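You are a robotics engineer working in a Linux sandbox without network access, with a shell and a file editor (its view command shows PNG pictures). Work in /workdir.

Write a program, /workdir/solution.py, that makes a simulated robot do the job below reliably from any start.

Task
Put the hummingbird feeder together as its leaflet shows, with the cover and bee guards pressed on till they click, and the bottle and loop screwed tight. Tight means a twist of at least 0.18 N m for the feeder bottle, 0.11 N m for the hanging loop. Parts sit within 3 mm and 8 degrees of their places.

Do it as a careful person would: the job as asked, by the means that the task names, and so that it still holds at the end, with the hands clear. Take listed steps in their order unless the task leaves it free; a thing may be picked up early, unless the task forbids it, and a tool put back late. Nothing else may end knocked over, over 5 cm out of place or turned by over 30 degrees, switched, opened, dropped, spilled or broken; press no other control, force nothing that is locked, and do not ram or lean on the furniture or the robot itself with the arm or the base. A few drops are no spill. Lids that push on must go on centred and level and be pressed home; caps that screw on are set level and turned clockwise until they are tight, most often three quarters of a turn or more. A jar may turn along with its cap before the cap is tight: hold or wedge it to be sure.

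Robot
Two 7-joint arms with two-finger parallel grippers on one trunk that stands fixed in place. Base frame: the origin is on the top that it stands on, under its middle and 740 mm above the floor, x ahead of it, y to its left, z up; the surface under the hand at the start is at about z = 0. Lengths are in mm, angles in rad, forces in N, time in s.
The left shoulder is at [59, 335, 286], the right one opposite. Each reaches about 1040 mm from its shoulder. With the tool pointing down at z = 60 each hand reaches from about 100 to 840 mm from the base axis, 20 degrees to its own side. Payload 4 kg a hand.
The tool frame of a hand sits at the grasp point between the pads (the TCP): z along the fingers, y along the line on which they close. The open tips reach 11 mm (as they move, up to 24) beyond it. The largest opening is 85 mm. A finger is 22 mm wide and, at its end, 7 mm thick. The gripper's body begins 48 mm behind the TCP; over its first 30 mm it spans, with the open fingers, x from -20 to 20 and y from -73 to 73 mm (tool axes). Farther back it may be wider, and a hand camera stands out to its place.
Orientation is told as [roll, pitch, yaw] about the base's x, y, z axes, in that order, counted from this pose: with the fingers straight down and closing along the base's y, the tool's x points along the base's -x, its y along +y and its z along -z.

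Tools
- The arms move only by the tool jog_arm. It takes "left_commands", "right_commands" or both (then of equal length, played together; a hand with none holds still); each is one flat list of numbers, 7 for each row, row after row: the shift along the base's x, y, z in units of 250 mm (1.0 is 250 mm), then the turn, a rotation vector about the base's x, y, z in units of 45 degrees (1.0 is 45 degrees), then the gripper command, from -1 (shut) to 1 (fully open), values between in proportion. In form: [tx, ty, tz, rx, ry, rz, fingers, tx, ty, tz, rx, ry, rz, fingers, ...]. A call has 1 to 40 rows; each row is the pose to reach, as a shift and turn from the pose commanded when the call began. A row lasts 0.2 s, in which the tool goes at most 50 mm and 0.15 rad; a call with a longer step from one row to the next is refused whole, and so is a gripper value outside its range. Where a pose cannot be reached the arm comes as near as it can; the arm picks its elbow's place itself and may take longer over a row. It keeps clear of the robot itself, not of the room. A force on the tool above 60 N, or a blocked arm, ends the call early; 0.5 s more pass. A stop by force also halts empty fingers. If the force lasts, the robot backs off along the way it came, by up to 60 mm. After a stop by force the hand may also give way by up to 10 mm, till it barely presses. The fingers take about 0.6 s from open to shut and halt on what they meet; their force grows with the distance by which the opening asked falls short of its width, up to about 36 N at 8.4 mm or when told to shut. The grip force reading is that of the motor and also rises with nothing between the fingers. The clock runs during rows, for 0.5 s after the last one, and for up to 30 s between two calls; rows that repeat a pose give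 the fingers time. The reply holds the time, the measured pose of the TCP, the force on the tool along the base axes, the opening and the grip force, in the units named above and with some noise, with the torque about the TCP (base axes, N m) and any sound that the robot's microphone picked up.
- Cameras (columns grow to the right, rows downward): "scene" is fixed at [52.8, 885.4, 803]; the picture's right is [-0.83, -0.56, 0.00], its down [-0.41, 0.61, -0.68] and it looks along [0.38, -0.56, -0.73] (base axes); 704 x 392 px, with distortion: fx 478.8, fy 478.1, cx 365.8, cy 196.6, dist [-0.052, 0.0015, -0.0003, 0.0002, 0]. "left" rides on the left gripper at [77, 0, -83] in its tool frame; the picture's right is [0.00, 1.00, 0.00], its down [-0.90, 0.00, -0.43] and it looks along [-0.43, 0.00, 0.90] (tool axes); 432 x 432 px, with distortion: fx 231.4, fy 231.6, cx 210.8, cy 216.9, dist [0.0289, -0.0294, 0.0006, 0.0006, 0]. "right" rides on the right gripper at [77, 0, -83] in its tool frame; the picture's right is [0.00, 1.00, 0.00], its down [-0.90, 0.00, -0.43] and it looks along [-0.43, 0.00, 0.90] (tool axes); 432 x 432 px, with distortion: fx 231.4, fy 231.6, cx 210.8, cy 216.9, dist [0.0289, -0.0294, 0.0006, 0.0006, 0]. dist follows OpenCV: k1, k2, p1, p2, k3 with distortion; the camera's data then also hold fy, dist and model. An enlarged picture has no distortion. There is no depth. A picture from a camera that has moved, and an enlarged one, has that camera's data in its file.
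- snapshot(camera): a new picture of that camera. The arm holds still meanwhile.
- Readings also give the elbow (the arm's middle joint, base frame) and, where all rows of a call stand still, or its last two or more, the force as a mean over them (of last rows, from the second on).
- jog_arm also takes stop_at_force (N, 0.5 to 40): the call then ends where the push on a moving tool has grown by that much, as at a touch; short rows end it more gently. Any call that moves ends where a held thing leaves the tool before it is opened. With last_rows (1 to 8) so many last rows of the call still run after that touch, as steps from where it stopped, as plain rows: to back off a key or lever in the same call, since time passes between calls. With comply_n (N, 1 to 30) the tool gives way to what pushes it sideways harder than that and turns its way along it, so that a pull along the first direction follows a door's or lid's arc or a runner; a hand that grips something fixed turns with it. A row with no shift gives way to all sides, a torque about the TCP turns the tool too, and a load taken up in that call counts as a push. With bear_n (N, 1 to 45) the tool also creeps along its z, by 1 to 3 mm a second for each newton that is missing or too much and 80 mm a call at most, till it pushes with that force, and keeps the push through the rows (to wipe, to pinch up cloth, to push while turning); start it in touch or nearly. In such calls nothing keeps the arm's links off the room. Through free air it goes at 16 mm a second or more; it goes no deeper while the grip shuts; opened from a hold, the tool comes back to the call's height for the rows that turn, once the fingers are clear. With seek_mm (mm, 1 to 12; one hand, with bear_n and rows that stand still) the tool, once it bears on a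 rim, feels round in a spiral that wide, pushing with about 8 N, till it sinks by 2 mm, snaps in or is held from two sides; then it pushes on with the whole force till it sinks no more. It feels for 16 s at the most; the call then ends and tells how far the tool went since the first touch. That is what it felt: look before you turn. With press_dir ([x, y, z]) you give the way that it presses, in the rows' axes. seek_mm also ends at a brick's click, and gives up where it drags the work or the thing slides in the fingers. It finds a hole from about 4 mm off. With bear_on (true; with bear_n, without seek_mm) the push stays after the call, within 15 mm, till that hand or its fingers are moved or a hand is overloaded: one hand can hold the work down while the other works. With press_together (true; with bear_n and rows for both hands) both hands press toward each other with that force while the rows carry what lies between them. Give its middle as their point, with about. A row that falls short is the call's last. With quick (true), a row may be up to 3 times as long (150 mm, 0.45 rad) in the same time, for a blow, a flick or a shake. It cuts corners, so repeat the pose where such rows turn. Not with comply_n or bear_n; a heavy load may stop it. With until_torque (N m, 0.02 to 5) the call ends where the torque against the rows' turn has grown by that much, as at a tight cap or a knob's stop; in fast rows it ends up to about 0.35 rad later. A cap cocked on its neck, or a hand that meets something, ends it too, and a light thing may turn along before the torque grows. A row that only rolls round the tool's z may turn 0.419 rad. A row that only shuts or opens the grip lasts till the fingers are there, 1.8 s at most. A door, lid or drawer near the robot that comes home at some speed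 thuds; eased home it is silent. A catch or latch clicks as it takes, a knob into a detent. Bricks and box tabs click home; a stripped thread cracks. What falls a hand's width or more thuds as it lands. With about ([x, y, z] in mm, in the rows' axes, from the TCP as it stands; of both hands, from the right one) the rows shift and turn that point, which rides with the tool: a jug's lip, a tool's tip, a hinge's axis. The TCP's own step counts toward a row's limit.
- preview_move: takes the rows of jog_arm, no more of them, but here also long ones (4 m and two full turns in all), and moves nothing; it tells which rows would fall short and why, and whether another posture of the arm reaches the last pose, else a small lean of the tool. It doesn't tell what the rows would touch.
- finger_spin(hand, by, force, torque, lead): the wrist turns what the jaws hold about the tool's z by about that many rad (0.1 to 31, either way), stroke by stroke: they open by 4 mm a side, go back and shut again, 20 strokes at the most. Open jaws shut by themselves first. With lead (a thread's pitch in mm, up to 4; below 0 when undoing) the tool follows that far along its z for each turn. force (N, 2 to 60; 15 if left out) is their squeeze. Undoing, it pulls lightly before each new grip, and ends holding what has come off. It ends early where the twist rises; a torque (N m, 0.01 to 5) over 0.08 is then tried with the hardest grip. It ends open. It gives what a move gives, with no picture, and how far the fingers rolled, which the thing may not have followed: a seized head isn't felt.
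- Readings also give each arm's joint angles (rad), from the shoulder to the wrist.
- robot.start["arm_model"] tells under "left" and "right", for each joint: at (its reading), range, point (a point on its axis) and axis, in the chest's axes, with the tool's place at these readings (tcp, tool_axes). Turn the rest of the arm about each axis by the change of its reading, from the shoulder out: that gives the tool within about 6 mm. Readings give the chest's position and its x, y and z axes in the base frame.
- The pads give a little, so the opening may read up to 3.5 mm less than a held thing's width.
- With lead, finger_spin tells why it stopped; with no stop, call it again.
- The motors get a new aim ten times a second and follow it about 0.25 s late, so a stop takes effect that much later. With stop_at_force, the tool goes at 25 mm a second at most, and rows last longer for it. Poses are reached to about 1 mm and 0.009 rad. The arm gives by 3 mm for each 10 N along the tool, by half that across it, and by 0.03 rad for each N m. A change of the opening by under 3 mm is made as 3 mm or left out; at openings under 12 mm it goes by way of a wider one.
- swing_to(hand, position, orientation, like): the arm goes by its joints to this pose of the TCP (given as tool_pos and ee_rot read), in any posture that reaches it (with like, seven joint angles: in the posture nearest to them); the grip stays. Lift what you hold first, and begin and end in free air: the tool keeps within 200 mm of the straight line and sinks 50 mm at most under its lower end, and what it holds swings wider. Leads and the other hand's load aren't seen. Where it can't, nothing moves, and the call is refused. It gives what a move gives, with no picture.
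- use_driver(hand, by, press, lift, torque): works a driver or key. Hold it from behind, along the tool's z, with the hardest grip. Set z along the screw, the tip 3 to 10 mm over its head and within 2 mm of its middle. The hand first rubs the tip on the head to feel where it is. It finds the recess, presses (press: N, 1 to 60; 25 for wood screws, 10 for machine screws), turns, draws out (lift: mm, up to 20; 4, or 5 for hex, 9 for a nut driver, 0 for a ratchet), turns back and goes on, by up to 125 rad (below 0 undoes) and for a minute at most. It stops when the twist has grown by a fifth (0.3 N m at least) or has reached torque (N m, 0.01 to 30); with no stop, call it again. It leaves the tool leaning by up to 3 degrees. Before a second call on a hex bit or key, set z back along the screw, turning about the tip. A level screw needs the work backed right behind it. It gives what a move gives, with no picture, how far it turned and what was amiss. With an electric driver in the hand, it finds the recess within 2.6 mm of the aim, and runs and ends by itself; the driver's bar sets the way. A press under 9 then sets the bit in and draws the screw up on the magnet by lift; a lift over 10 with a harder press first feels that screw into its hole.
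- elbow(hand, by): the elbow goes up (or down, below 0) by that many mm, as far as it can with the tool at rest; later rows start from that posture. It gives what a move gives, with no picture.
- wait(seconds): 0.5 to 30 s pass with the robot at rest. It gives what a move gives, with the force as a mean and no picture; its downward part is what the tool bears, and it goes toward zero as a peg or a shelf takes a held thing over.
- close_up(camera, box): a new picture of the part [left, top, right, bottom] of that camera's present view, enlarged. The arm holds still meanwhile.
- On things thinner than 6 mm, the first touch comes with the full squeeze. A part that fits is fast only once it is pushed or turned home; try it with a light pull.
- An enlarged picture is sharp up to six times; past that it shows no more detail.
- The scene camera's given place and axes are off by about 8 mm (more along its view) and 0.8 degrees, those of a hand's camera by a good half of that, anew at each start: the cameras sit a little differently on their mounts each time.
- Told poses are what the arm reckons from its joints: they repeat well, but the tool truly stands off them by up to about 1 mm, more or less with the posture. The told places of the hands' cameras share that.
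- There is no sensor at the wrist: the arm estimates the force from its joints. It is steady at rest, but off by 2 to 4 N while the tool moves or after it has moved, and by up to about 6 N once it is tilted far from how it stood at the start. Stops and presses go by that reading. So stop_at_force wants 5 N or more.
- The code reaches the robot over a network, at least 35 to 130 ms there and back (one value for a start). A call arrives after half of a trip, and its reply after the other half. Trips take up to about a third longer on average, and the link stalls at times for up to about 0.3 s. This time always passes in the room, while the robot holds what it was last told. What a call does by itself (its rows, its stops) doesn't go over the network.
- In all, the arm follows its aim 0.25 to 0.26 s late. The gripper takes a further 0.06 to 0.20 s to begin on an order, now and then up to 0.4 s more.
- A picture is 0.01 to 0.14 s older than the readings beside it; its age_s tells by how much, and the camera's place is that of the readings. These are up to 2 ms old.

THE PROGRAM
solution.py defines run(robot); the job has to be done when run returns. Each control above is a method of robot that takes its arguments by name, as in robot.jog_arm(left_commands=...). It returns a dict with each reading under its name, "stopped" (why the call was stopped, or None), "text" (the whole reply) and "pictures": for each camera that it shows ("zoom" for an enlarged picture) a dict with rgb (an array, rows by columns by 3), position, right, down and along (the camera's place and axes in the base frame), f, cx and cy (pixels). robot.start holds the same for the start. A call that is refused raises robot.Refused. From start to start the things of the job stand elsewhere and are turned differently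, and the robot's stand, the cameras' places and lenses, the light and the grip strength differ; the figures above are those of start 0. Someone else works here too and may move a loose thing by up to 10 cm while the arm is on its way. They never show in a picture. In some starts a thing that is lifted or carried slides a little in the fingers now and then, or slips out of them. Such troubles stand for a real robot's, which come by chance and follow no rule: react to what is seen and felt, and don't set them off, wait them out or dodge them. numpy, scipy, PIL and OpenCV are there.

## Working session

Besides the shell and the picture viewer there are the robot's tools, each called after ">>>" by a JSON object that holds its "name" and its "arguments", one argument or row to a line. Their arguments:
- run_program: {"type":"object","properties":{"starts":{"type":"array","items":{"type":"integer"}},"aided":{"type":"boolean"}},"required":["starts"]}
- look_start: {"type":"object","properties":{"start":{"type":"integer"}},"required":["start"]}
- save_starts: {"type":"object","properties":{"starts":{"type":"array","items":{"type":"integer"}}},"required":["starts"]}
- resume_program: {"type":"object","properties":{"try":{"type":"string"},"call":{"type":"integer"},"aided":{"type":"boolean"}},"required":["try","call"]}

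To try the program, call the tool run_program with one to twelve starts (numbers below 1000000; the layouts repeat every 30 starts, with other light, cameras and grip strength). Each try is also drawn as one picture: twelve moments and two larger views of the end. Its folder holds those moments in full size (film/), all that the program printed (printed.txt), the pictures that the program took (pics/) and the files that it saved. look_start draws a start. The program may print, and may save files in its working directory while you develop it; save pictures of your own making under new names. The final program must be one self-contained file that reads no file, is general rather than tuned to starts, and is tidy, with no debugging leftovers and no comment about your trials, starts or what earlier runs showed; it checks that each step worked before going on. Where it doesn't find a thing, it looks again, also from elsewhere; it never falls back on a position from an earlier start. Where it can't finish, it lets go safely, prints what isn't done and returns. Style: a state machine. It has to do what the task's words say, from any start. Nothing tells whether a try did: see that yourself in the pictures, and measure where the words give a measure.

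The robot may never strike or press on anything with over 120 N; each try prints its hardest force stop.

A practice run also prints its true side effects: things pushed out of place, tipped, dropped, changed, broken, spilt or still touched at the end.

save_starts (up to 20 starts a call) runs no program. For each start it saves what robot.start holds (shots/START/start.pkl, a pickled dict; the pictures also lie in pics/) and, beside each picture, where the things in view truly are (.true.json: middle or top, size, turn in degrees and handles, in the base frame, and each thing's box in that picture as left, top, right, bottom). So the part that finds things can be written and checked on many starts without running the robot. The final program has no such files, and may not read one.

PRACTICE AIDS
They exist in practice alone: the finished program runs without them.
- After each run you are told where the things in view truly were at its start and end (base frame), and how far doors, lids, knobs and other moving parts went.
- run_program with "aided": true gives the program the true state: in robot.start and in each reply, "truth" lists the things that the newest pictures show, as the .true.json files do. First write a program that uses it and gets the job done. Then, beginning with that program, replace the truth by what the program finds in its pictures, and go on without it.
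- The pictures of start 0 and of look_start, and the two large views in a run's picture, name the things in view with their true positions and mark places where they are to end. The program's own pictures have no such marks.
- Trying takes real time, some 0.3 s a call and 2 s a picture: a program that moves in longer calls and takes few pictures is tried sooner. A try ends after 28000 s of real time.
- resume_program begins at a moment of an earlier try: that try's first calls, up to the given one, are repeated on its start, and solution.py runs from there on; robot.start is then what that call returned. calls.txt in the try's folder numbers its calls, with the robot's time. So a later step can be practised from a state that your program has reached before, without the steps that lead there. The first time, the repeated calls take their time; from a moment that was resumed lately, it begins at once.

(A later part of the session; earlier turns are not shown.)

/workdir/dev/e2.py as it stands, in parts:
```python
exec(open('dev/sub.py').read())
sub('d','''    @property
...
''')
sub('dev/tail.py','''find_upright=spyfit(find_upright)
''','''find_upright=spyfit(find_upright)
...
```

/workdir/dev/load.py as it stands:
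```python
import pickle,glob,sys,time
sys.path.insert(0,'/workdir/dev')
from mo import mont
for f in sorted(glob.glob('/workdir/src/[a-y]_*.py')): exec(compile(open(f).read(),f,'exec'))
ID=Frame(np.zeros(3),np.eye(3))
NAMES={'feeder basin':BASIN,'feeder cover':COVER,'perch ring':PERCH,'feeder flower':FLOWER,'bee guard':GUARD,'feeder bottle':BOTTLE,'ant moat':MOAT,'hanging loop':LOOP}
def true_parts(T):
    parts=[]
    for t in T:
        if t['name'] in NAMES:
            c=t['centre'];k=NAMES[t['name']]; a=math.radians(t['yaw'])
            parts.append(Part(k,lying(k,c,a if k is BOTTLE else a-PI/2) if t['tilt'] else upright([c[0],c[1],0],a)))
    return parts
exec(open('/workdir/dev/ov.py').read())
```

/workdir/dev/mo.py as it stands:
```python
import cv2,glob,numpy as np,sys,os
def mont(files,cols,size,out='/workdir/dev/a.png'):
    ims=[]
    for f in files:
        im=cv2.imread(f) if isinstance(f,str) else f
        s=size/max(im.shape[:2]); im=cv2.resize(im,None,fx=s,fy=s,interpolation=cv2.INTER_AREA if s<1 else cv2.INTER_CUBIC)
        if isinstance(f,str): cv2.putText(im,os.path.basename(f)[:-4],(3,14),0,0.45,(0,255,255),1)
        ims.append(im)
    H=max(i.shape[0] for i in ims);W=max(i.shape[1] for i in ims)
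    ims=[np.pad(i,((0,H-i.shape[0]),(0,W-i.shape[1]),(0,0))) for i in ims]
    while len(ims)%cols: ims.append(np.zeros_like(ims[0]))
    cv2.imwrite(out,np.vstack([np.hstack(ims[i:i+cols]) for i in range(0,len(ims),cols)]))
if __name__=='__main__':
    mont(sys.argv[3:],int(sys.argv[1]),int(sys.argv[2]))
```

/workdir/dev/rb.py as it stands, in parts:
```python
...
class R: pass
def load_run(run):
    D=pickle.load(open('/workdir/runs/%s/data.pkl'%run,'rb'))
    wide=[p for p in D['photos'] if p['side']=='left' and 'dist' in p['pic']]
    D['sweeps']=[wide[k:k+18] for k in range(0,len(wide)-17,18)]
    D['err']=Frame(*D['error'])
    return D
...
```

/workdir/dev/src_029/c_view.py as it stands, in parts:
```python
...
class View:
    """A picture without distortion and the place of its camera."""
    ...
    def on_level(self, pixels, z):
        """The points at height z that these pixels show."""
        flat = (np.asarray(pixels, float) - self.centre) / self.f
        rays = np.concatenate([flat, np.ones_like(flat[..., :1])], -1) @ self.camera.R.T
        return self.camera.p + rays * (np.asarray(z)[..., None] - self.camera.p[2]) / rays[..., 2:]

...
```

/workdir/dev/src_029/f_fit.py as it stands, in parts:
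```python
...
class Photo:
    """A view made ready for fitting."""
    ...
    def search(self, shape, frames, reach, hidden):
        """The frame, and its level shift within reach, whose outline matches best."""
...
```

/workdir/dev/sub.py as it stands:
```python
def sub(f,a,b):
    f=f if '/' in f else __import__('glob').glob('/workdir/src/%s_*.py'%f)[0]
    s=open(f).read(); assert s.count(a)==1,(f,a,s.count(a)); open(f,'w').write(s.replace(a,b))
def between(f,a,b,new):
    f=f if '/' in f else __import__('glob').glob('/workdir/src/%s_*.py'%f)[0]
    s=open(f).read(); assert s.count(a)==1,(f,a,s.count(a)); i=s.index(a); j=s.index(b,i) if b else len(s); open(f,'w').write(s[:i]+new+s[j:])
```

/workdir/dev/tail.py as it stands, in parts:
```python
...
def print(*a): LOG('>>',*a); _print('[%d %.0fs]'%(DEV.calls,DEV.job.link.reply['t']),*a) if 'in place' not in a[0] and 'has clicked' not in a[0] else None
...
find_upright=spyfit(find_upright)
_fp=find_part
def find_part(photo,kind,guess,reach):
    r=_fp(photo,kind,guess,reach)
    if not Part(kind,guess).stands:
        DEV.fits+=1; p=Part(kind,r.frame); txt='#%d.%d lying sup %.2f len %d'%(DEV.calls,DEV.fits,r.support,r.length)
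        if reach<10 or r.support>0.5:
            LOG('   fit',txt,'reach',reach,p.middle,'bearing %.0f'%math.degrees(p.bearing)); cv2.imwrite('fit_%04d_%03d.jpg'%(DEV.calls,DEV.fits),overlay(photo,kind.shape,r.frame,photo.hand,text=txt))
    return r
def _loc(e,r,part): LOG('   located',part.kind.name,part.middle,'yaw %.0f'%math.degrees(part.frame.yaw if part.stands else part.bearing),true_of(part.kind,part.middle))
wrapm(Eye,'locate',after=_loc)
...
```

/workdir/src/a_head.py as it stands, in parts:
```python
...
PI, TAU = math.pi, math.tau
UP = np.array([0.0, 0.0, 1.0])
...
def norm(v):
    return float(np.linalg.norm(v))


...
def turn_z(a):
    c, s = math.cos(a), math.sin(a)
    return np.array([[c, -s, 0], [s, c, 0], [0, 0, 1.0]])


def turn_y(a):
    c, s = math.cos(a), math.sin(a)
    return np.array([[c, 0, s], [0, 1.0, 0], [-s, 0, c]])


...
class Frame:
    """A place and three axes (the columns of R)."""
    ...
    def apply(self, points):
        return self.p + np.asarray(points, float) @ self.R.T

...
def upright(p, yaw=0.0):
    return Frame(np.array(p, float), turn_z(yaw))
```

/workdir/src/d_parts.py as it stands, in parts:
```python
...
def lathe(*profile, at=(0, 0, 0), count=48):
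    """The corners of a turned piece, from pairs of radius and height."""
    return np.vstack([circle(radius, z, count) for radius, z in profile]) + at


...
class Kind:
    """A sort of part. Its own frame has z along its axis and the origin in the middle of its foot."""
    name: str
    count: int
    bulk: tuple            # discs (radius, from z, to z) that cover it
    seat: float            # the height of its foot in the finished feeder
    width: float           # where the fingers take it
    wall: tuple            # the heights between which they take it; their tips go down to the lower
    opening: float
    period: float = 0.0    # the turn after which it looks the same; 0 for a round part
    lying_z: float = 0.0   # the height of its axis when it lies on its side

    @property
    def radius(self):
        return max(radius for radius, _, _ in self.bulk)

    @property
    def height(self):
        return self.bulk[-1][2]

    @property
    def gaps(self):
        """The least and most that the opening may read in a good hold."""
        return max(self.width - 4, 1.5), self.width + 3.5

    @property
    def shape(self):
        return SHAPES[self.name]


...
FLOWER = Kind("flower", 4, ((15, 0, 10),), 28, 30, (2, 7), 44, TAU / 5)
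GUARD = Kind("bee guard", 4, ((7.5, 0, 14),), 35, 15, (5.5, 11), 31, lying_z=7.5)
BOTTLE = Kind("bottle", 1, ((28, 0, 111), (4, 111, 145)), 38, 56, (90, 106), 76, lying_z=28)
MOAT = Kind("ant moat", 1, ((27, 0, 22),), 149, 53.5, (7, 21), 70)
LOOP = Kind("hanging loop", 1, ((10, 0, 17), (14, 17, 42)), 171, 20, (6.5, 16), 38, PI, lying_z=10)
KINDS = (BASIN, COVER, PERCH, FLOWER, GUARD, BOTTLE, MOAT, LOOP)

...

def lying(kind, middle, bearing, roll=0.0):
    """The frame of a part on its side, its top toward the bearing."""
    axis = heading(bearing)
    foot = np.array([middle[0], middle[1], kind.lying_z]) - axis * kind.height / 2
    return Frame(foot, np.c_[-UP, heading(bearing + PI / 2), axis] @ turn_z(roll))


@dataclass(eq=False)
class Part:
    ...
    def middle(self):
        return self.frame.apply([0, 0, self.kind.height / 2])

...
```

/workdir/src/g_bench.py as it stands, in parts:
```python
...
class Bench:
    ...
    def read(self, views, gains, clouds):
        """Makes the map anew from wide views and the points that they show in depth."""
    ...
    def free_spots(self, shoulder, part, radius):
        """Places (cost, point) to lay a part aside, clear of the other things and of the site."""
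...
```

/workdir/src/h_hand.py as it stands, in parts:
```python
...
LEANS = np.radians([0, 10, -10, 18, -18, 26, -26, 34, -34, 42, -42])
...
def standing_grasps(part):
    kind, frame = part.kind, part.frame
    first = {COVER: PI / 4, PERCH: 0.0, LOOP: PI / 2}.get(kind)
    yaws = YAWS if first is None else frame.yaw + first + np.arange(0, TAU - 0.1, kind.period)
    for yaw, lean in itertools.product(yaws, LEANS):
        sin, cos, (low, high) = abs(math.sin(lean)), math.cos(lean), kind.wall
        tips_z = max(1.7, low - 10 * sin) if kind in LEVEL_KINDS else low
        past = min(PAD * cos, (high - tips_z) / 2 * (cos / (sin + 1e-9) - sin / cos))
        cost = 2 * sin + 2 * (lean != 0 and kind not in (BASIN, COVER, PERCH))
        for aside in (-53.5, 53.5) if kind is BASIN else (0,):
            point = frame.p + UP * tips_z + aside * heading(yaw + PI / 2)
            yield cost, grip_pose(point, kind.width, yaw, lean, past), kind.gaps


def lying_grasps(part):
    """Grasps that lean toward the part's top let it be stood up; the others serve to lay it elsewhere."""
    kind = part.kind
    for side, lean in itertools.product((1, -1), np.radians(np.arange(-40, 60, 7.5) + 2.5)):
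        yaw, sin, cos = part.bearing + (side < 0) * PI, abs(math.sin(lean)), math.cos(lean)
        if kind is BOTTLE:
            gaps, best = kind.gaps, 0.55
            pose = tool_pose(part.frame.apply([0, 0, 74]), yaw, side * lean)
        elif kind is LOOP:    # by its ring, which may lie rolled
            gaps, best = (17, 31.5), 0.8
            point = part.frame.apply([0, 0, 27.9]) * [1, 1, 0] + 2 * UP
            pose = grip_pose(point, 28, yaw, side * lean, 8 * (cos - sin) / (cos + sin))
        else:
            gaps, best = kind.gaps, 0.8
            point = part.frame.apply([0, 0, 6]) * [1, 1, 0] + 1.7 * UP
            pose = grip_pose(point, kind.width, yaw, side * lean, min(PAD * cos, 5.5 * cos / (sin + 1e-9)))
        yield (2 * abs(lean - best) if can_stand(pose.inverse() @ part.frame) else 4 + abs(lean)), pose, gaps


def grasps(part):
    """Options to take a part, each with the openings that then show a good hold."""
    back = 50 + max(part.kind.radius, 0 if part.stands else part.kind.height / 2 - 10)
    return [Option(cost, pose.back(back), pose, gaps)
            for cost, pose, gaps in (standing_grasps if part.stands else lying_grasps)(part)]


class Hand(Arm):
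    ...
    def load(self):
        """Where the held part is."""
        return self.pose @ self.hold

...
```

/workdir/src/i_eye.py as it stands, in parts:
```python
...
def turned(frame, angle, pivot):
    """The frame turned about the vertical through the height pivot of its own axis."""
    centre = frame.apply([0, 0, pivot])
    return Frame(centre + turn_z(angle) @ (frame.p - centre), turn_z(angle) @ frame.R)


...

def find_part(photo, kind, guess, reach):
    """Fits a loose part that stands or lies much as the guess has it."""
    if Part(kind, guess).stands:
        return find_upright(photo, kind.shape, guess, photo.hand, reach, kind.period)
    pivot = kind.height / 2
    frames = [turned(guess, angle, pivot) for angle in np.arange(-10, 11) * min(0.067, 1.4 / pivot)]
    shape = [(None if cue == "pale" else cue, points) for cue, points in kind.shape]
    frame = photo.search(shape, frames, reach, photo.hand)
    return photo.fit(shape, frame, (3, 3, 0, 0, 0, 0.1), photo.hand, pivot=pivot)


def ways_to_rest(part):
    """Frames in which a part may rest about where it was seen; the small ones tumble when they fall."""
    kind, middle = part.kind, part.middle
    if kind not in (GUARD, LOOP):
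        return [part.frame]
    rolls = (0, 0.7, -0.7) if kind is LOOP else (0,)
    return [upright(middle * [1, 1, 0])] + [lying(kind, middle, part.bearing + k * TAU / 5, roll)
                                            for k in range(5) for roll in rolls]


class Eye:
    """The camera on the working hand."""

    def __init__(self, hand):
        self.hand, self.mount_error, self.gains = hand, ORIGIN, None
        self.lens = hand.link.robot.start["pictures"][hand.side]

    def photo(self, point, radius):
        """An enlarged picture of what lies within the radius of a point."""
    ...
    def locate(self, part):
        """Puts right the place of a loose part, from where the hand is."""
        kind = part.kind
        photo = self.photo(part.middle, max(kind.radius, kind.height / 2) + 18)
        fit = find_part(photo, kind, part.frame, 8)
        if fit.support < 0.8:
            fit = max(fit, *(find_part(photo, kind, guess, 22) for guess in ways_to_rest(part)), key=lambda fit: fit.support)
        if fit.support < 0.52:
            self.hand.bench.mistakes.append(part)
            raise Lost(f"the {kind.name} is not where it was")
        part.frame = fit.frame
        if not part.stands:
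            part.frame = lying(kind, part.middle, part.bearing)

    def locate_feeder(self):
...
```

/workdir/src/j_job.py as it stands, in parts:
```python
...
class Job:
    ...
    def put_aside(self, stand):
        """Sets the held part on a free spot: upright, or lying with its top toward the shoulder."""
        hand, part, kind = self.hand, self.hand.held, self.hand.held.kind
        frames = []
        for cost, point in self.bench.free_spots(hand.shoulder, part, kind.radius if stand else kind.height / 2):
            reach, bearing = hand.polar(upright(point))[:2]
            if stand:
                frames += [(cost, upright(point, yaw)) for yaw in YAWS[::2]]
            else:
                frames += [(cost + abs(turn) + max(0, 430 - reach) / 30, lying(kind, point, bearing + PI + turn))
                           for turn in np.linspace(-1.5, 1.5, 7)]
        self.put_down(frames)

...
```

```bash
cd /workdir && for s in 0 3; do awk '/== RESURVEY/{n++} n' runs/033_start$s/log.txt | grep -v ' jog \| elb \|Traceback\|File\|\^\|~' | grep -v 'map flower\|map basin\|map cover\|map perch\|map ant' | cut -c1-150 | head -52; done
```

```text
== RESURVEY
== SURVEY None real 451
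   map bee guard [398. 550.   7.] 
   map bee guard [350. 422.   7.] 
   map bee guard [358. 168.   7.] 
   map bee guard [512. 242.   7.] 
   map bottle [374.  622.   72.5] 
   map hanging loop [510. 174.  10.] lying 168
== TEST retake bee guard
   reached left [398.  550.   29.9] twist -1.10 lean -0 cost 0.0
   fit #273.11 sup 0.44 len 29 reach 8 [398.2 549.3   0. ] moved [ 0.2 -0.7  0. ] yaw -0.0 doubt 0.09 0.09 0.000 0.0s
   fit #273.12 sup 0.44 len 29 reach 22 [398.2 549.3   0. ] moved [ 0.2 -0.7  0. ] yaw -0.0 doubt 0.09 0.09 0.000 0.0s
   fit #273.13 lying sup 0.58 len 37 reach 22 [399.  551.2   7.5] bearing 24
   fit #273.14 lying sup 0.53 len 34 reach 22 [397.8 551.3   7.5] bearing 114
   fit #273.15 lying sup 0.53 len 34 reach 22 [397.8 551.3   7.5] bearing 115
   fit #273.17 lying sup 0.64 len 41 reach 22 [398.2 550.4   7.5] bearing -66
   located bee guard [398.2 550.4   7.5] yaw -66 T [399.0, 550.0, 7.0] d=[ 0.8 -0.4 -0.5] yaw -154.0 tilt 85 z [-4.0, 18.0]
   reached left [403.9 537.7  26.8] twist -4.83 lean -45 cost 2.0
   fit #276.18 lying sup 0.65 len 42 reach 8 [399.6 547.8   7.5] bearing -68
   fit #276.19 sup 0.52 len 34 reach 22 [397.8 551.3   0. ] moved [-0.3  0.9  0. ] yaw -0.0 doubt 0.11 0.18 0.000 0.0s
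   fit #276.20 lying sup 0.67 len 44 reach 22 [399.6 547.8   7.5] bearing -68
   fit #276.22 lying sup 0.66 len 42 reach 22 [398.5 550.6   7.5] bearing 112
   fit #276.23 lying sup 0.65 len 42 reach 22 [398.5 550.6   7.5] bearing 112
   located bee guard [399.6 547.8   7.5] yaw -68 T [399.0, 550.0, 7.0] d=[-0.6  2.2 -0.5] yaw -154.0 tilt 85 z [-4.0, 18.0]
   reached left [404.2 536.4  27.8] twist -4.87 lean -38 cost 0.3
>> retake bee guard -> the fingers did not get a good hold of the bee guard
== TEST retake bee guard
   reached left [350.  422.   29.9] twist -4.76 lean -0 cost 0.0
   fit #286.25 sup 0.29 len 19 reach 8 [349.7 424.3   0. ] moved [-0.3  2.3  0. ] yaw -0.0 doubt 0.11 0.12 0.000 0.0s
   fit #286.26 sup 0.26 len 17 reach 22 [349.  424.1   0. ] moved [-1.   2.1  0. ] yaw -0.0 doubt 0.12 0.16 0.000 0.0s
   fit #286.27 lying sup 0.88 len 56 reach 22 [349.7 422.7   7.5] bearing -19
   fit #286.29 lying sup 0.62 len 39 reach 22 [349.  423.    7.5] bearing 159
   fit #286.31 lying sup 0.89 len 57 reach 22 [349.7 422.7   7.5] bearing -20
   located bee guard [349.7 422.7   7.5] yaw -20 T [350.0, 422.0, 7.0] d=[ 0.3 -0.7 -0.5] yaw -113.0 tilt 85 z [-4.0, 18.0]
   reached left [362.9 417.9  26.8] twist -3.78 lean -45 cost 2.0
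   fit #289.32 lying sup 0.49 len 30 reach 8 [349.8 423.1   7.5] bearing -19
   fit #289.33 sup 0.49 len 32 reach 22 [349.1 423.2   0. ] moved [-0.7  0.5  0. ] yaw -0.0 doubt 0.25 0.10 0.000 0.0s
>> retake bee guard -> the bee guard is not where it was
== TEST retake bee guard
   reached left [358.  168.   29.9] twist -2.64 lean -0 cost 0.0
   fit #292.39 sup 0.46 len 30 reach 8 [357.3 167.3   0. ] moved [-0.7 -0.7  0. ] yaw -0.0 doubt 0.09 0.08 0.000 0.0s
   fit #292.40 sup 0.46 len 31 reach 22 [357.3 167.3   0. ] moved [-0.7 -0.7  0. ] yaw -0.0 doubt 0.09 0.08 0.000 0.0s
   fit #292.41 lying sup 0.92 len 60 reach 22 [358.4 167.5   7.5] bearing 14
   fit #292.42 lying sup 0.95 len 62 reach 22 [358.4 167.5   7.5] bearing 14
   fit #292.43 lying sup 0.66 len 43 reach 22 [357.3 167.2   7.5] bearing -167
   fit #292.44 lying sup 0.66 len 43 reach 22 [357.3 167.2   7.5] bearing -166
   fit #292.45 lying sup 0.63 len 37 reach 22 [356.4 166.7   7.5] bearing -75
   located bee guard [358.4 167.5   7.5] yaw 14 T [359.0, 167.0, 7.0] d=[ 0.6 -0.5 -0.5] yaw -74.0 tilt 86 z [-4.0, 18.0]
   reached left [370.3 170.6  27.8] twist -2.42 lean -38 cost 2.3
   fit #295.46 lying sup 0.79 len 52 reach 8 [358.6 167.6   7.5] bearing 13
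   fit #295.47 sup 0.65 len 44 reach 22 [356.8 167.2   0. ] moved [-1.5 -0.3  0. ] yaw -0.0 doubt 0.13 0.07 0.000 0.0s
   fit #295.48 lying sup 0.80 len 52 reach 22 [358.6 167.6   7.5] bearing 14
== RESURVEY
== SURVEY None real 429
   map bee guard [238. 420.   7.] 
   map bee guard [452. 248.   7.] 
   map bee guard [418.  16.   7.] 
   map bee guard [408. 102.   7.] 
   map bottle [406.  510.   72.5] 
   map hanging loop [186.  26.  10.] lying 24
== TEST retake bee guard
   reached left [245.5 420.   29. ] twist -3.59 lean -18 cost 2.6
   fit #270.11 sup 0.40 len 27 reach 8 [236.4 421.    0. ] moved [-1.6  1.   0. ] yaw -0.0 doubt 0.12 0.10 0.000 0.0s
   fit #270.12 sup 0.40 len 27 reach 22 [236.4 421.    0. ] moved [-1.6  1.   0. ] yaw -0.0 doubt 0.13 0.10 0.000 0.0s
   fit #270.13 lying sup 0.87 len 58 reach 22 [239.2 420.    7.5] bearing 37
   fit #270.14 lying sup 0.87 len 58 reach 22 [239.2 420.    7.5] bearing 37
   fit #270.16 lying sup 0.66 len 44 reach 22 [237.9 419.1   7.5] bearing -143
   fit #270.17 lying sup 0.69 len 45 reach 22 [238.  419.1   7.5] bearing -140
   located bee guard [239.2 420.    7.5] yaw 37 T [239.0, 420.0, 7.0] d=[-0.2 -0.  -0.5] yaw 34.0 tilt 85 z [-1.0, 15.0]
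   reached left [243.5 423.2  28.1] twist -2.97 lean -15 cost 6.3
   fit #273.18 lying sup 0.88 len 59 reach 8 [238.6 419.7   7.5] bearing 34
   located bee guard [238.6 419.7   7.5] yaw 34 T [239.0, 420.0, 7.0] d=[ 0.4  0.3 -0.5] yaw 34.0 tilt 85 z [-1.0, 15.0]
   reached left [243.  422.6  28.1] twist -3.02 lean -15 cost 4.3
    try: job.run()
    attempt('retake '+part.kind.name,redo)
    try: f()
    job.take(part); was=part.stands; job.put_aside(was or can_stand(h.hold)); print('stood' if was else 'lay',part.stands); report(part)
    for cost, point in self.bench.free_spots(hand.shoulder, part, kind.radius if stand else kind.height / 2):
    room = np.minimum(distances(points, self.columns(part)), np.hypot(*(points - self.site)[:, :2].T) - 90) - radius
TypeError: unsupported operand type(s) for -: 'float' and 'NoneType'
```

```bash
cd /workdir/runs/033_start0 && python3 ../../dev/mo.py 4 400 fit_0273_013.jpg fit_0276_020.jpg fit_0286_031.jpg fit_0289_032.jpg fit_0292_042.jpg fit_0295_048.jpg ../033_start3/fit_0270_014.jpg ../033_start3/fit_0273_018.jpg
```

```text
(no output)
```

View /workdir/dev/a.png

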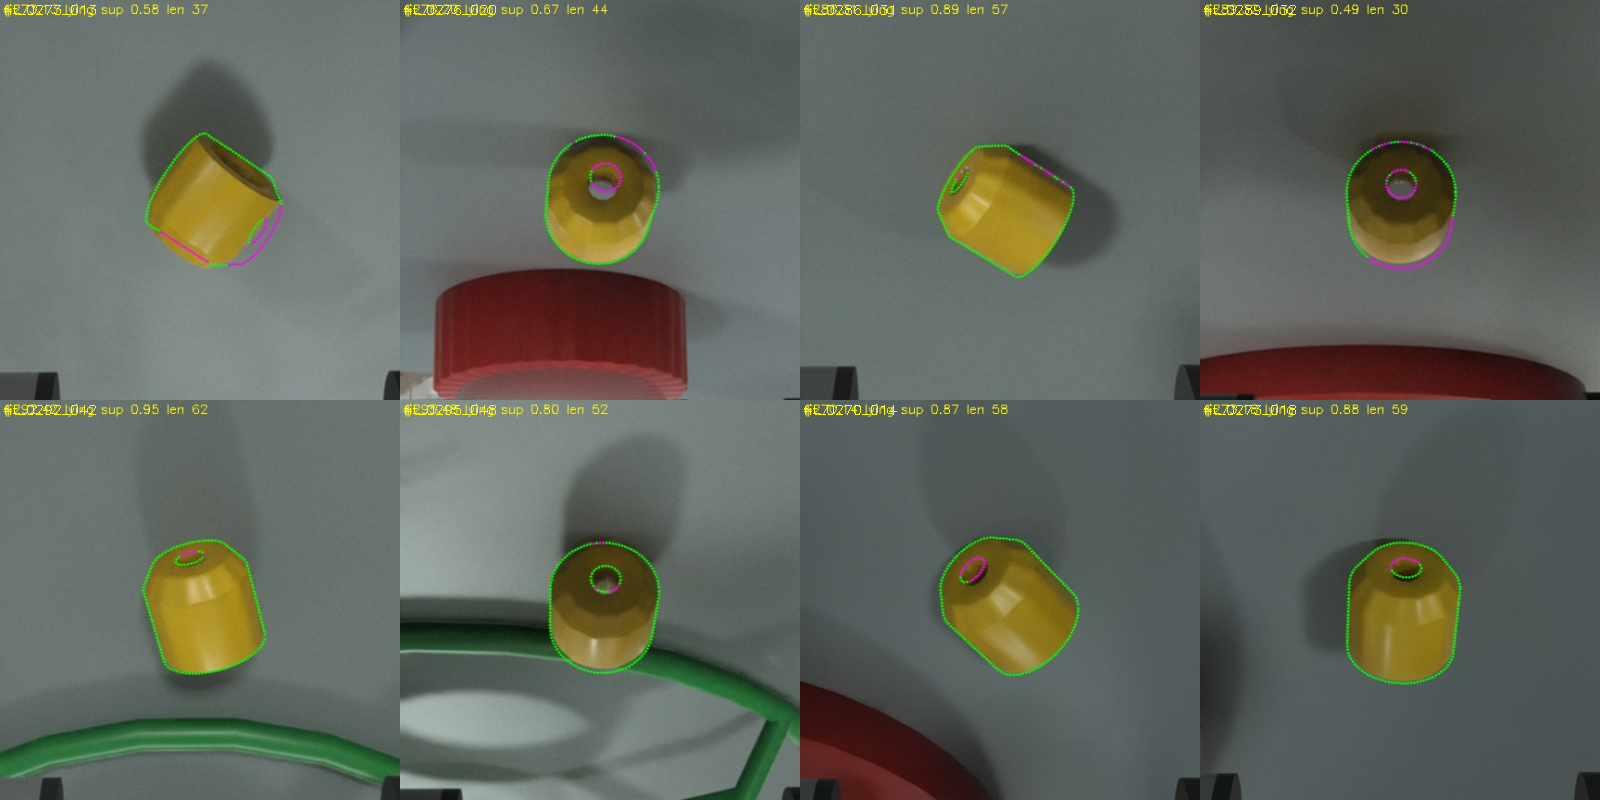

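```bash
cd /workdir && awk '/#277 /,/#284 /' runs/033_start0/log.txt | cut -c1-150; awk '/#296 /,/#301 /' runs/033_start0/log.txt | grep '#' | cut -c1-150;  awk '/#274 /,/#279 /' runs/033_start3/log.txt | grep '#' | cut -c1-150; python3 - <<'EOF'
import pickle
for s in (0,3):
    D=pickle.load(open('/workdir/runs/033_start%d/data.pkl'%s,'rb'))
    print([t for t in D['photos'][-1]['truth'] if 'guard' in t['name'] or 'loop' in t['name']][:3])
EOF
```

```text
[{'name': 'bee guard', 'centre': [400.0, 535.0, 8.0], 'size': [15.0, 15.0, 14.0], 'yaw': 33.0, 'tilt': 123, 'foot_top_z': [-3.0, 20.0]}, {'name': 'bee guard', 'centre': [350.0, 422.0, 7.0], 'size': [15.0, 15.0, 14.0], 'yaw': -113.0, 'tilt': 85, 'foot_top_z': [-4.0, 18.0]}, {'name': 'bee guard', 'centre': [513.0, 242.0, 7.0], 'size': [15.0, 15.0, 14.0], 'yaw': 70.0, 'tilt': 85, 'foot_top_z': [-1.0, 15.0]}]
[{'name': 'bee guard', 'centre': [239.0, 420.0, 7.0], 'size': [15.0, 15.0, 14.0], 'yaw': 34.0, 'tilt': 85, 'foot_top_z': [-1.0, 15.0]}, {'name': 'bee guard', 'centre': [419.0, 15.0, 7.0], 'size': [15.0, 15.0, 14.0], 'yaw': -65.0, 'tilt': 85, 'foot_top_z': [-4.0, 18.0]}, {'name': 'bee guard', 'centre': [453.0, 247.0, 7.0], 'size': [15.0, 15.0, 14.0], 'yaw': -84.0, 'tilt': 0, 'foot_top_z': [0.0, 14.0]}]
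```

```bash
cd /workdir && grep -E '^  #(27[7-9]|28[0-4]|29[6-9]|300) ' runs/033_start0/log.txt | cut -c1-150; grep -E '^  #(27[4-9]) ' runs/033_start3/log.txt | cut -c1-150
```

```text
  #278 t429 l jog 6  [417.9, 503.0, 73.3] F [1.0, -0.9, 2.0] g 31.6
  #279 t430 l jog 2  [413.6, 512.3, 60.7] F [1.6, -1.0, 2.0] g 31.6
  #280 t433 l jog 14 st8 [403.8, 535.4, 27.4] F [2.0, 0.0, 1.4] g 31.6
  #281 t434 l jog 3  [404.6, 536.1, 27.7] F [1.4, 0.2, 1.9] g 0.0 stopped in row 2 (left hand): the held thing left the tool; the commanded pose is no
  #282 t435 l jog 3  [404.6, 536.0, 27.7] F [1.4, 0.2, 1.9] g 30.8
  #283 t437 l jog 3  [415.4, 507.4, 67.8] F [1.4, 0.3, 2.0] g 30.8
  #297 t452 l jog 6  [405.2, 178.2, 73.3] F [0.6, -0.7, -0.2] g 30.8
  #298 t453 l jog 2  [395.7, 175.5, 61.1] F [0.5, 0.0, 0.5] g 30.8
  #299 t456 l jog 15 st8 [370.8, 169.5, 27.7] F [0.7, 0.5, 0.6] g 30.8
  #300 t458 l jog 3  [370.8, 169.6, 27.7] F [0.6, 0.4, 0.6] g 14.8
  #275 t384 l jog 2  [256.0, 431.3, 83.7] F [0.8, 0.4, -0.8] g 31.2
  #276 t385 l jog 2  [252.3, 429.7, 69.0] F [1.4, 0.3, -0.2] g 31.2
  #277 t388 l jog 15 st8 [243.1, 422.9, 28.4] F [-0.1, 0.7, 0.8] g 31.2
  #278 t390 l jog 3  [243.3, 422.8, 28.5] F [0.1, 0.6, 0.6] g 14.8
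```

```bash
cd /workdir && cat > dev/e3.py <<'EOF'
exec(open('dev/sub.py').read())
sub('d','''    lying_z: float = 0.0   # the height of its axis when it lies on its side
''','''    rests: tuple = ()      # how it may lie on its side: its roll, the rise of its axis and the height of its middle
''')
sub('d','(5.5, 11), 31, lying_z=7.5)','(5.5, 11), 31, rests=((0, 0.085, 7.2),))')
sub('d','(90, 106), 76, lying_z=28)','(90, 106), 76, rests=((0, 0, 28),))')
sub('d','(6.5, 16), 38, PI, lying_z=10)','''(6.5, 16), 38, PI,
            rests=((0, 0, 10), (0.7, -0.07, 9.8), (-0.7, -0.07, 9.8), (0, -0.28, 8.3)))''')
between('d','def lying(','@dataclass(eq=False)','''def lying(kind, middle, bearing, rest=None):
    """The frame of a part on its side, its top toward the bearing."""
    roll, rise, z = rest or kind.rests[0]
    axes = turn_z(bearing) @ turn_y(PI / 2 - rise) @ turn_z(roll)
    return Frame(np.array([middle[0], middle[1], z]) - axes[:, 2] * kind.height / 2, axes)


''')
sub('d','''    @property
    def bearing(self):''','''    @property
    def upside_down(self):
        return self.frame.R[2, 2] < -0.7

    @property
    def bearing(self):''')
sub('h','''    for yaw, lean in itertools.product(yaws, LEANS):
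''','''    for yaw, lean in itertools.product(yaws, LEANS[-2:] if part.upside_down else LEANS):
''')
sub('h','point = frame.p + UP * tips_z + aside','point = part.middle + UP * (tips_z - kind.height / 2) + aside')
sub('h','point = part.frame.apply([0, 0, 6]) * [1, 1, 0] + 1.7 * UP','point = part.frame.apply([0, 0, 4.5]) * [1, 1, 0] + 1.7 * UP')
sub('h','(standing_grasps if part.stands else lying_grasps)(part)','(standing_grasps if part.stands or part.upside_down else lying_grasps)(part)')
between('i','def find_part(photo','class Eye','''def find_part(photo, kind, guess, reach):
    """Fits a loose part that rests much as the guess has it."""
    if Part(kind, guess).stands:
        return find_upright(photo, kind.shape, guess, photo.hand, reach, kind.period)
    pivot = kind.height / 2
    shape = [(None if cue == "pale" else cue, points) for cue, points in kind.shape if cue != "hole"]
    if Part(kind, guess).upside_down:
        return find_upright(photo, shape + [("hole", lathe((5.8, 0)))], guess, photo.hand, reach)
    frames = [turned(guess, angle, pivot) for angle in np.arange(-10, 11) * min(0.067, 1.4 / pivot)]
    frame = photo.search(shape, frames, reach, photo.hand)
    return photo.fit(shape, frame, (3, 3, 0, 0, 0, 0.1), photo.hand, pivot=pivot)


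def ways_to_rest(part):
    """Frames in which a part may rest about where it was seen; the small ones tumble when they fall."""
    kind, spot = part.kind, part.middle * [1, 1, 0]
    if kind not in (GUARD, LOOP):
        return [part.frame]
    frames = [lying(kind, spot, part.bearing + k * TAU / 5, rest) for k in range(5) for rest in kind.rests]
    return frames + [upright(spot)] + [Frame(spot + UP * kind.height, turn_y(PI))] * (kind is GUARD)


''')
sub('i','''            fit = max(fit, *(find_part(photo, kind, guess, 22) for guess in ways_to_rest(part)), key=lambda fit: fit.support)
''','''            others = [find_part(photo, kind, guess, 22) for guess in ways_to_rest(part)]
            fit = max(fit, *others, key=lambda other: other.support + 0.08 * (other.frame.R[:, 2] @ part.frame.R[:, 2]))
''')
sub('i','''        if not part.stands:
            part.frame = lying(kind, part.middle, part.bearing)
''','')
sub('j','''        frames = []
        for cost, point in self.bench.free_spots(''','''        frames, (x, y, _) = [], hand.hold.R[2]
        for cost, point in self.bench.free_spots(''')
sub('j','''                frames += [(cost + abs(turn) + max(0, 430 - reach) / 30, lying(kind, point, bearing + PI + turn))
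                           for turn in np.linspace(-1.5, 1.5, 7)]''','''                rest = (-math.atan2(y, x), *kind.rests[0][1:])
                frames += [(cost + abs(turn) + max(0, 430 - reach) / 30, lying(kind, point, bearing + PI + turn, rest))
                           for turn in np.linspace(-1.5, 1.5, 7)]''')
sub('dev/tail.py',"    if not Part(kind,guess).stands:","    if abs(guess.R[2,2])<0.7:")
sub('dev/tail.py',"'bearing %.0f'%math.degrees(p.bearing));","'bearing %.0f rise %.2f roll %.2f'%(math.degrees(p.bearing),r.frame.R[2,2],r.frame.R[2,1]));")
sub('dev/tail.py',"'yaw %.0f'%math.degrees(part.frame.yaw if part.stands else part.bearing),","'yaw %.0f up %.1f'%(math.degrees(part.frame.yaw if part.stands else part.bearing),part.frame.R[2,2]),")
EOF
python3 dev/e3.py && cat > dev/t13.py <<'EOF'
exec(open('/workdir/dev/rb.py').read())
for run in ('033_start0','033_start3'):
    D=load_run(run)
    for p in D['photos']:
        if p['call']<150 or 'dist' in p['pic'] or p['call'] in range(205,268): continue
        ph=Photo(View(p['pic'],D['err'],p['gap']),D['gains'])
        c=ph.view.on_level([216,216],7)
        t=min((t for t in p['truth'] if 'guard' in t['name']),key=lambda t:norm(t['centre']-c))
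        part=Part(GUARD,upright([t['centre'][0]+1,t['centre'][1]-1,0])); t0=time.time()
        fits=[find_part(ph,GUARD,g,22) for g in ways_to_rest(part)]
        best=max(fits,key=lambda f:f.support); q=Part(GUARD,best.frame)
        print(p['call'],t['yaw'],t['tilt'],' '.join('%.2f'%f.support for f in fits),'| up %.1f bearing %.0f'%(best.frame.R[2,2],math.degrees(q.bearing)),q.middle-t['centre'],'%.1fs'%(time.time()-t0))
EOF
python3 dev/t13.py
```

```text
152 -103.0 0 0.51 0.59 0.49 0.71 0.73 1.00 0.59 | up 1.0 bearing 0 [-0.9  1.   0. ] 0.7s
164 160.0 0 0.74 0.46 0.58 0.50 0.74 0.98 0.58 | up 1.0 bearing 0 [-0.2  1.4  0. ] 0.5s
177 -14.0 0 0.48 0.45 0.47 0.62 0.61 0.96 0.54 | up 1.0 bearing 0 [-0.1  1.1  0. ] 0.6s
192 133.0 0 0.51 0.62 0.61 0.56 0.51 0.93 0.52 | up 1.0 bearing 0 [-0.1  0.6  0. ] 0.6s
273 -154.0 85 0.59 0.65 0.65 0.50 0.98 0.43 0.30 | up 0.1 bearing -68 [-0.6  0.2  0.2] 0.6s
276 -154.0 85 0.48 0.78 0.78 0.50 0.94 0.51 0.38 | up 0.1 bearing -67 [-0.2 -0.2  0.2] 0.5s
286 -113.0 85 0.92 0.38 0.56 0.61 0.92 0.29 0.29 | up 0.1 bearing -20 [-0.2  0.8  0.2] 0.6s
289 -113.0 85 0.71 0.46 0.52 0.40 0.71 0.49 0.30 | up 0.1 bearing -21 [-0.1  1.1  0.2] 0.6s
292 -74.0 86 1.00 1.00 0.69 0.69 0.56 0.46 0.45 | up 0.1 bearing 13 [-0.6  0.5  0.2] 0.6s
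295 -74.0 86 0.99 0.98 0.83 0.84 0.55 0.64 0.44 | up 0.1 bearing 14 [-0.7  0.5  0.2] 0.6s
153 -72.0 0 0.64 0.69 0.74 0.50 0.61 1.00 0.59 | up 1.0 bearing 0 [-0.8  0.1  0. ] 0.6s
165 35.0 0 0.48 0.47 0.72 0.72 0.48 0.95 0.54 | up 1.0 bearing 0 [-1.  -0.3  0. ] 0.6s
178 5.0 0 0.46 0.55 0.48 0.39 0.41 0.93 0.51 | up 1.0 bearing 0 [-0.5 -0.4  0. ] 0.6s
192 158.0 0 0.51 0.49 0.47 0.42 0.47 0.93 0.53 | up 1.0 bearing 0 [-0.6 -1.1  0. ] 0.6s
270 34.0 85 1.00 1.00 0.44 0.76 0.79 0.41 0.32 | up 0.1 bearing 34 [0.  0.1 0.2] 0.6s
273 34.0 85 1.00 1.00 0.47 0.83 0.53 0.73 0.60 | up 0.1 bearing 34 [-0.4 -0.4  0.2] 0.6s
```

```bash
cd /workdir; ls; wc -l src/*; cat dev/mk.sh; cat dev/tail_chaos.py; cat dev/tail.py
```

```text
__pycache__
dev
pics
runs
shots
solution.py
src
start0
  114 src/a_head.py
  207 src/b_arm.py
  101 src/c_view.py
  176 src/d_parts.py
  166 src/e_overview.py
  176 src/f_fit.py
  151 src/g_bench.py
  219 src/h_hand.py
  152 src/i_eye.py
  421 src/j_job.py
 1883 total
#!/bin/bash
cd /workdir; cat src/[a-y]_*.py "$@" > solution.py; python3 -m py_compile solution.py
_grasps=grasps
def chaos(job):
    global grasps
    h,b=job.hand,job.bench
    job.start(); job.survey(); job.calibrate(); b.choose_site(h.shoulder,job.helper.shoulder)
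    def attempt(name,f):
        LOG('== TEST',name)
        try: f()
        except Trouble as e:
            print(name,'->',e)
            try: job.make_safe()
            except Trouble as e: print('unsafe',e)
    def report(part):
        h.picture(); print(part.kind.name,str(true_of(part.kind,part.middle)))
    def with_lean(part,deg):
        global grasps
        grasps=lambda p:[o for o in _grasps(p) if abs(math.degrees(o.pose.lean)-deg)<1]
        try: job.take(part)
        finally: grasps=_grasps
    def drop(part,sideways):
        h.rise(45); part.frame=h.load; h.held=None
        path=line(h.aim,h.aim.moved(sideways*heading(h.polar(h.aim)[1]+PI/2)),25)+[h.aim.moved(sideways*heading(h.polar(h.aim)[1]+PI/2))]*2
        h.asked=h.gap+12; h.follow(path); h.rise(50); report(part)
    def easy(kind): return sorted(b.loose(kind),key=lambda p:norm(p.middle[:2]-[390,300]))
    for part,deg in zip(easy(FLOWER),(-42,42,-26,34)):
        attempt('flower lean %d'%deg,lambda:(with_lean(part,deg),job.put_aside(True),report(part)))
    for k,part in enumerate(easy(GUARD)):
        if k<2: attempt('guard drop',lambda:(job.take(part),drop(part,60)))
        else:
            def lay():
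                with_lean(part,42); h.rise(40); h.go(tool_pose(h.aim.p,h.aim.yaw,-0.5)); h.go(h.aim.moved(-UP*34)); h.held=None; h.fingers(40); h.rise(70); report(part)
            attempt('guard lay',lay)
    loop=b.loose(LOOP)[0]; bottle=b.loose(BOTTLE)[0]
    attempt('loop drop',lambda:(job.take(loop),drop(loop,20)))
    attempt('bottle stand',lambda:(job.take(bottle),job.put_aside(can_stand(h.hold))))
    LOG('== RESURVEY'); job.survey()
    for part in b.loose(GUARD)+b.loose(LOOP):
        def redo():
            job.take(part); was=part.stands; job.put_aside(was or can_stand(h.hold)); print('stood' if was else 'lay',part.stands); report(part)
        attempt('retake '+part.kind.name,redo)
    LOG('== RESURVEY'); job.survey()
    for part in b.loose(BOTTLE)+b.loose(LOOP): attempt('retake '+part.kind.name,lambda:(job.take(part),drop(part,20)))
Job.run=chaos


# ======================= development only
import re, pickle, time, traceback, os
NAMES={'feeder basin':BASIN,'feeder cover':COVER,'perch ring':PERCH,'feeder flower':FLOWER,'bee guard':GUARD,'feeder bottle':BOTTLE,'ant moat':MOAT,'hanging loop':LOOP}
np.set_printoptions(precision=1,suppress=True,linewidth=220)
class DEV: log=[]; truth=[]; n=0; job=None; photos=[]; fits=0; sweeps=[]; t0=time.time(); calls=0
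def LOG(*a): DEV.log.append(' '.join(str(x) for x in a))
_print=print
def print(*a): LOG('>>',*a); _print('[%d %.0fs]'%(DEV.calls,DEV.job.link.reply['t']),*a) if 'in place' not in a[0] and 'has clicked' not in a[0] else None
def true_of(kind,p):
    c=[t for t in DEV.truth if NAMES.get(t['name']) is kind]
    t=min(c,key=lambda t:norm(np.subtract(t['centre'],p)),default=None)
    return t and 'T %s d=%s yaw %s tilt %s z %s'%(t['centre'],np.subtract(t['centre'],p),t['yaw'],t['tilt'],t['foot_top_z'])
class Spy:
    def __init__(s,r): s.r=r; s.start=r.start; s.Refused=r.Refused
    def __getattr__(s,name):
        def call(**k):
            DEV.calls+=1
            try: r=getattr(s.r,name)(**k)
            except s.r.Refused as e: LOG('  #%d REFUSED'%DEV.calls,name,e); raise
            if r.get('truth'): DEV.truth=r['truth']
            if name in('jog_arm','elbow'):
                side='right' if 'right_commands' in k or k.get('hand')=='right' else 'left'
                extra=[re.sub(r'stopped in row (\d+) .\w+ hand.: the force.*',r'STOP\1',l)[:170] for l in r['text'].split('\n') if not l.startswith(('left_','right_','chest','t:')) and 'joints allow' not in l and 'approached as far' not in l or 'approached as far' in l and name!='elbow']
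                LOG('  #%d t%.0f'%(DEV.calls,r['t']),side[0],name[:3],len(k.get(side+'_commands',[]))//7,''.join('%s%s'%(a[:2],b) for a,b in k.items() if 'commands' not in a and name!='elbow'),r[side+'_tool_pos'],'F',r[side+'_force'],'g',r[side+'_finger_gap'],*(['Rm',r.get('right_mean force')] if DEV.job.brace else []),*extra)
            elif name=='preview_move' and 'short' in r['text']: LOG('  #%d preview'%DEV.calls,r['text'][:260].replace('\n',' '))
            return r
        return call
def wrapm(cls,name,before=None,after=None):
    f=getattr(cls,name)
    def g(self,*a,**k):
        if before: before(self,*a,**k)
        r=f(self,*a,**k)
        if after: after(self,r,*a,**k)
        return r
    setattr(cls,name,g)
for st in State:
    if st is not State.DONE: wrapm(Job,st.name.lower(),lambda j,st=st:LOG('==',st.name,j.part and j.part.kind.name,'real %.0f'%(time.time()-DEV.t0)))
def overlay(ph,shape,fr,hidden,size=432,text=''):
    s=size/ph.rgb.shape[0]; im=cv2.resize(ph.view.rgb[...,::-1],None,fx=s,fy=s,interpolation=cv2.INTER_CUBIC).copy()
    o=ph.outline(shape,fr,hidden)
    if len(o):
        px=ph.view.project(fr.apply(o.points)); sc=ph.view.scale(fr.apply(o.points).mean(0)); off,there=ph.edges(o,px,max(2,round(.7*sc))); ok=there&(np.abs(off)<max(1.3,.6*sc))
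        for p,k in zip(px,ok): cv2.circle(im,tuple(np.round(((p+.5)*s-.5)*4).astype(int)),3,(0,255,0) if k else (255,0,255),-1,cv2.LINE_AA,2)
    cv2.putText(im,text,(3,14),0,0.45,(0,255,255),1); return im
def spyfit(f):
    def g(photo,shape,guess,hidden,reach,*a,**k):
        t=time.time(); r=f(photo,shape,guess,hidden,reach,*a,**k); DEV.fits+=1
        txt='#%d.%d sup %.2f len %d'%(DEV.calls,DEV.fits,r.support,r.length)
        LOG('   fit',txt,'reach',reach,r.frame.p,'moved',r.frame.p-guess.p,'yaw %.1f'%math.degrees(r.frame.yaw),'doubt %.2f %.2f %.3f'%tuple(r.doubt[[0,1,5]]),'%.1fs'%(time.time()-t))
        cv2.imwrite('fit_%04d_%03d.jpg'%(DEV.calls,DEV.fits),overlay(photo,shape,r.frame,hidden,text=txt)); return r
    return g
find_upright=spyfit(find_upright)
_fp=find_part
def find_part(photo,kind,guess,reach):
    r=_fp(photo,kind,guess,reach)
    if abs(guess.R[2,2])<0.7:
        DEV.fits+=1; p=Part(kind,r.frame); txt='#%d.%d lying sup %.2f len %d'%(DEV.calls,DEV.fits,r.support,r.length)
        if reach<10 or r.support>0.5:
            LOG('   fit',txt,'reach',reach,p.middle,'bearing %.0f rise %.2f roll %.2f'%(math.degrees(p.bearing),r.frame.R[2,2],r.frame.R[2,1])); cv2.imwrite('fit_%04d_%03d.jpg'%(DEV.calls,DEV.fits),overlay(photo,kind.shape,r.frame,photo.hand,text=txt))
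    return r
def _loc(e,r,part): LOG('   located',part.kind.name,part.middle,'yaw %.0f up %.1f'%(math.degrees(part.frame.yaw if part.stands else part.bearing),part.frame.R[2,2]),true_of(part.kind,part.middle))
wrapm(Eye,'locate',after=_loc)
def _feed(e,r,*a,**k):
    f=e.hand.bench.feeder; h=e.hand
    p=f.parts()[min(1,len(f.places)-1)]; LOG('   feeder',f.frame.p,'yaw %.1f'%math.degrees(f.frame.yaw),true_of(p.kind,p.middle))
    if h.held: LOG('   held',true_of(h.held.kind,Part(h.held.kind,h.load).middle))
    else: p=f.parts()[-1]; LOG('   last',p.kind.name,true_of(p.kind,p.middle))
wrapm(Eye,'locate_feeder',after=_feed); wrapm(Eye,'locate_rod',after=_feed)
def _pic(a,r,box=None):
    h=DEV.job.hand; DEV.photos.append(dict(call=DEV.calls,pic=r,truth=DEV.truth,gap=a.gap,held=h.held and h.held.kind.name,load=(h.load.p,h.load.R),side=a.side))
wrapm(Arm,'picture',after=_pic)
def _read(b,r,*a):
    for p in b.parts: LOG('   map',p.kind.name,p.middle,'' if p.stands else 'lying %.0f'%math.degrees(p.bearing))
wrapm(Bench,'read',after=_read)
wrapm(Bench,'choose_site',after=lambda b,r,*a:LOG('   site',b.site,[p.kind.name for p in b.in_the_way(b.loose(BASIN)[0])]))
wrapm(Hand,'reach',after=lambda h,o,*a,**k:LOG('   reached',h.side,o.pose.p,'twist %.2f lean %.0f cost %.1f'%(h.polar(o.pose)[3],math.degrees(o.pose.lean),o.cost)))
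wrapm(Eye,'calibrate',after=lambda e,r,g:LOG('   calibrated',r,e.mount_error.p,rotation_vector(e.mount_error.R)*1000,'offset',e.hand.offset))
def _zlog(h,r,*a,**k):
    if h.held: LOG('     foot',h.load.p)
wrapm(Hand,'feel',after=_zlog); wrapm(Hand,'roll',after=_zlog); wrapm(Hand,'bear',after=_zlog)
def run(robot):
    DEV.job=job=Job(Spy(robot))
    try: job.run()
    except BaseException: LOG(traceback.format_exc()); _print(traceback.format_exc()[-600:])
    finally:
        open('log.txt','w').write('\n'.join(DEV.log)+'\n')
        pickle.dump(dict(photos=DEV.photos,error=(job.eye.mount_error.p,job.eye.mount_error.R),gains=job.eye.gains,start={k:v for k,v in robot.start.items()}),open('data.pkl','wb'))
```

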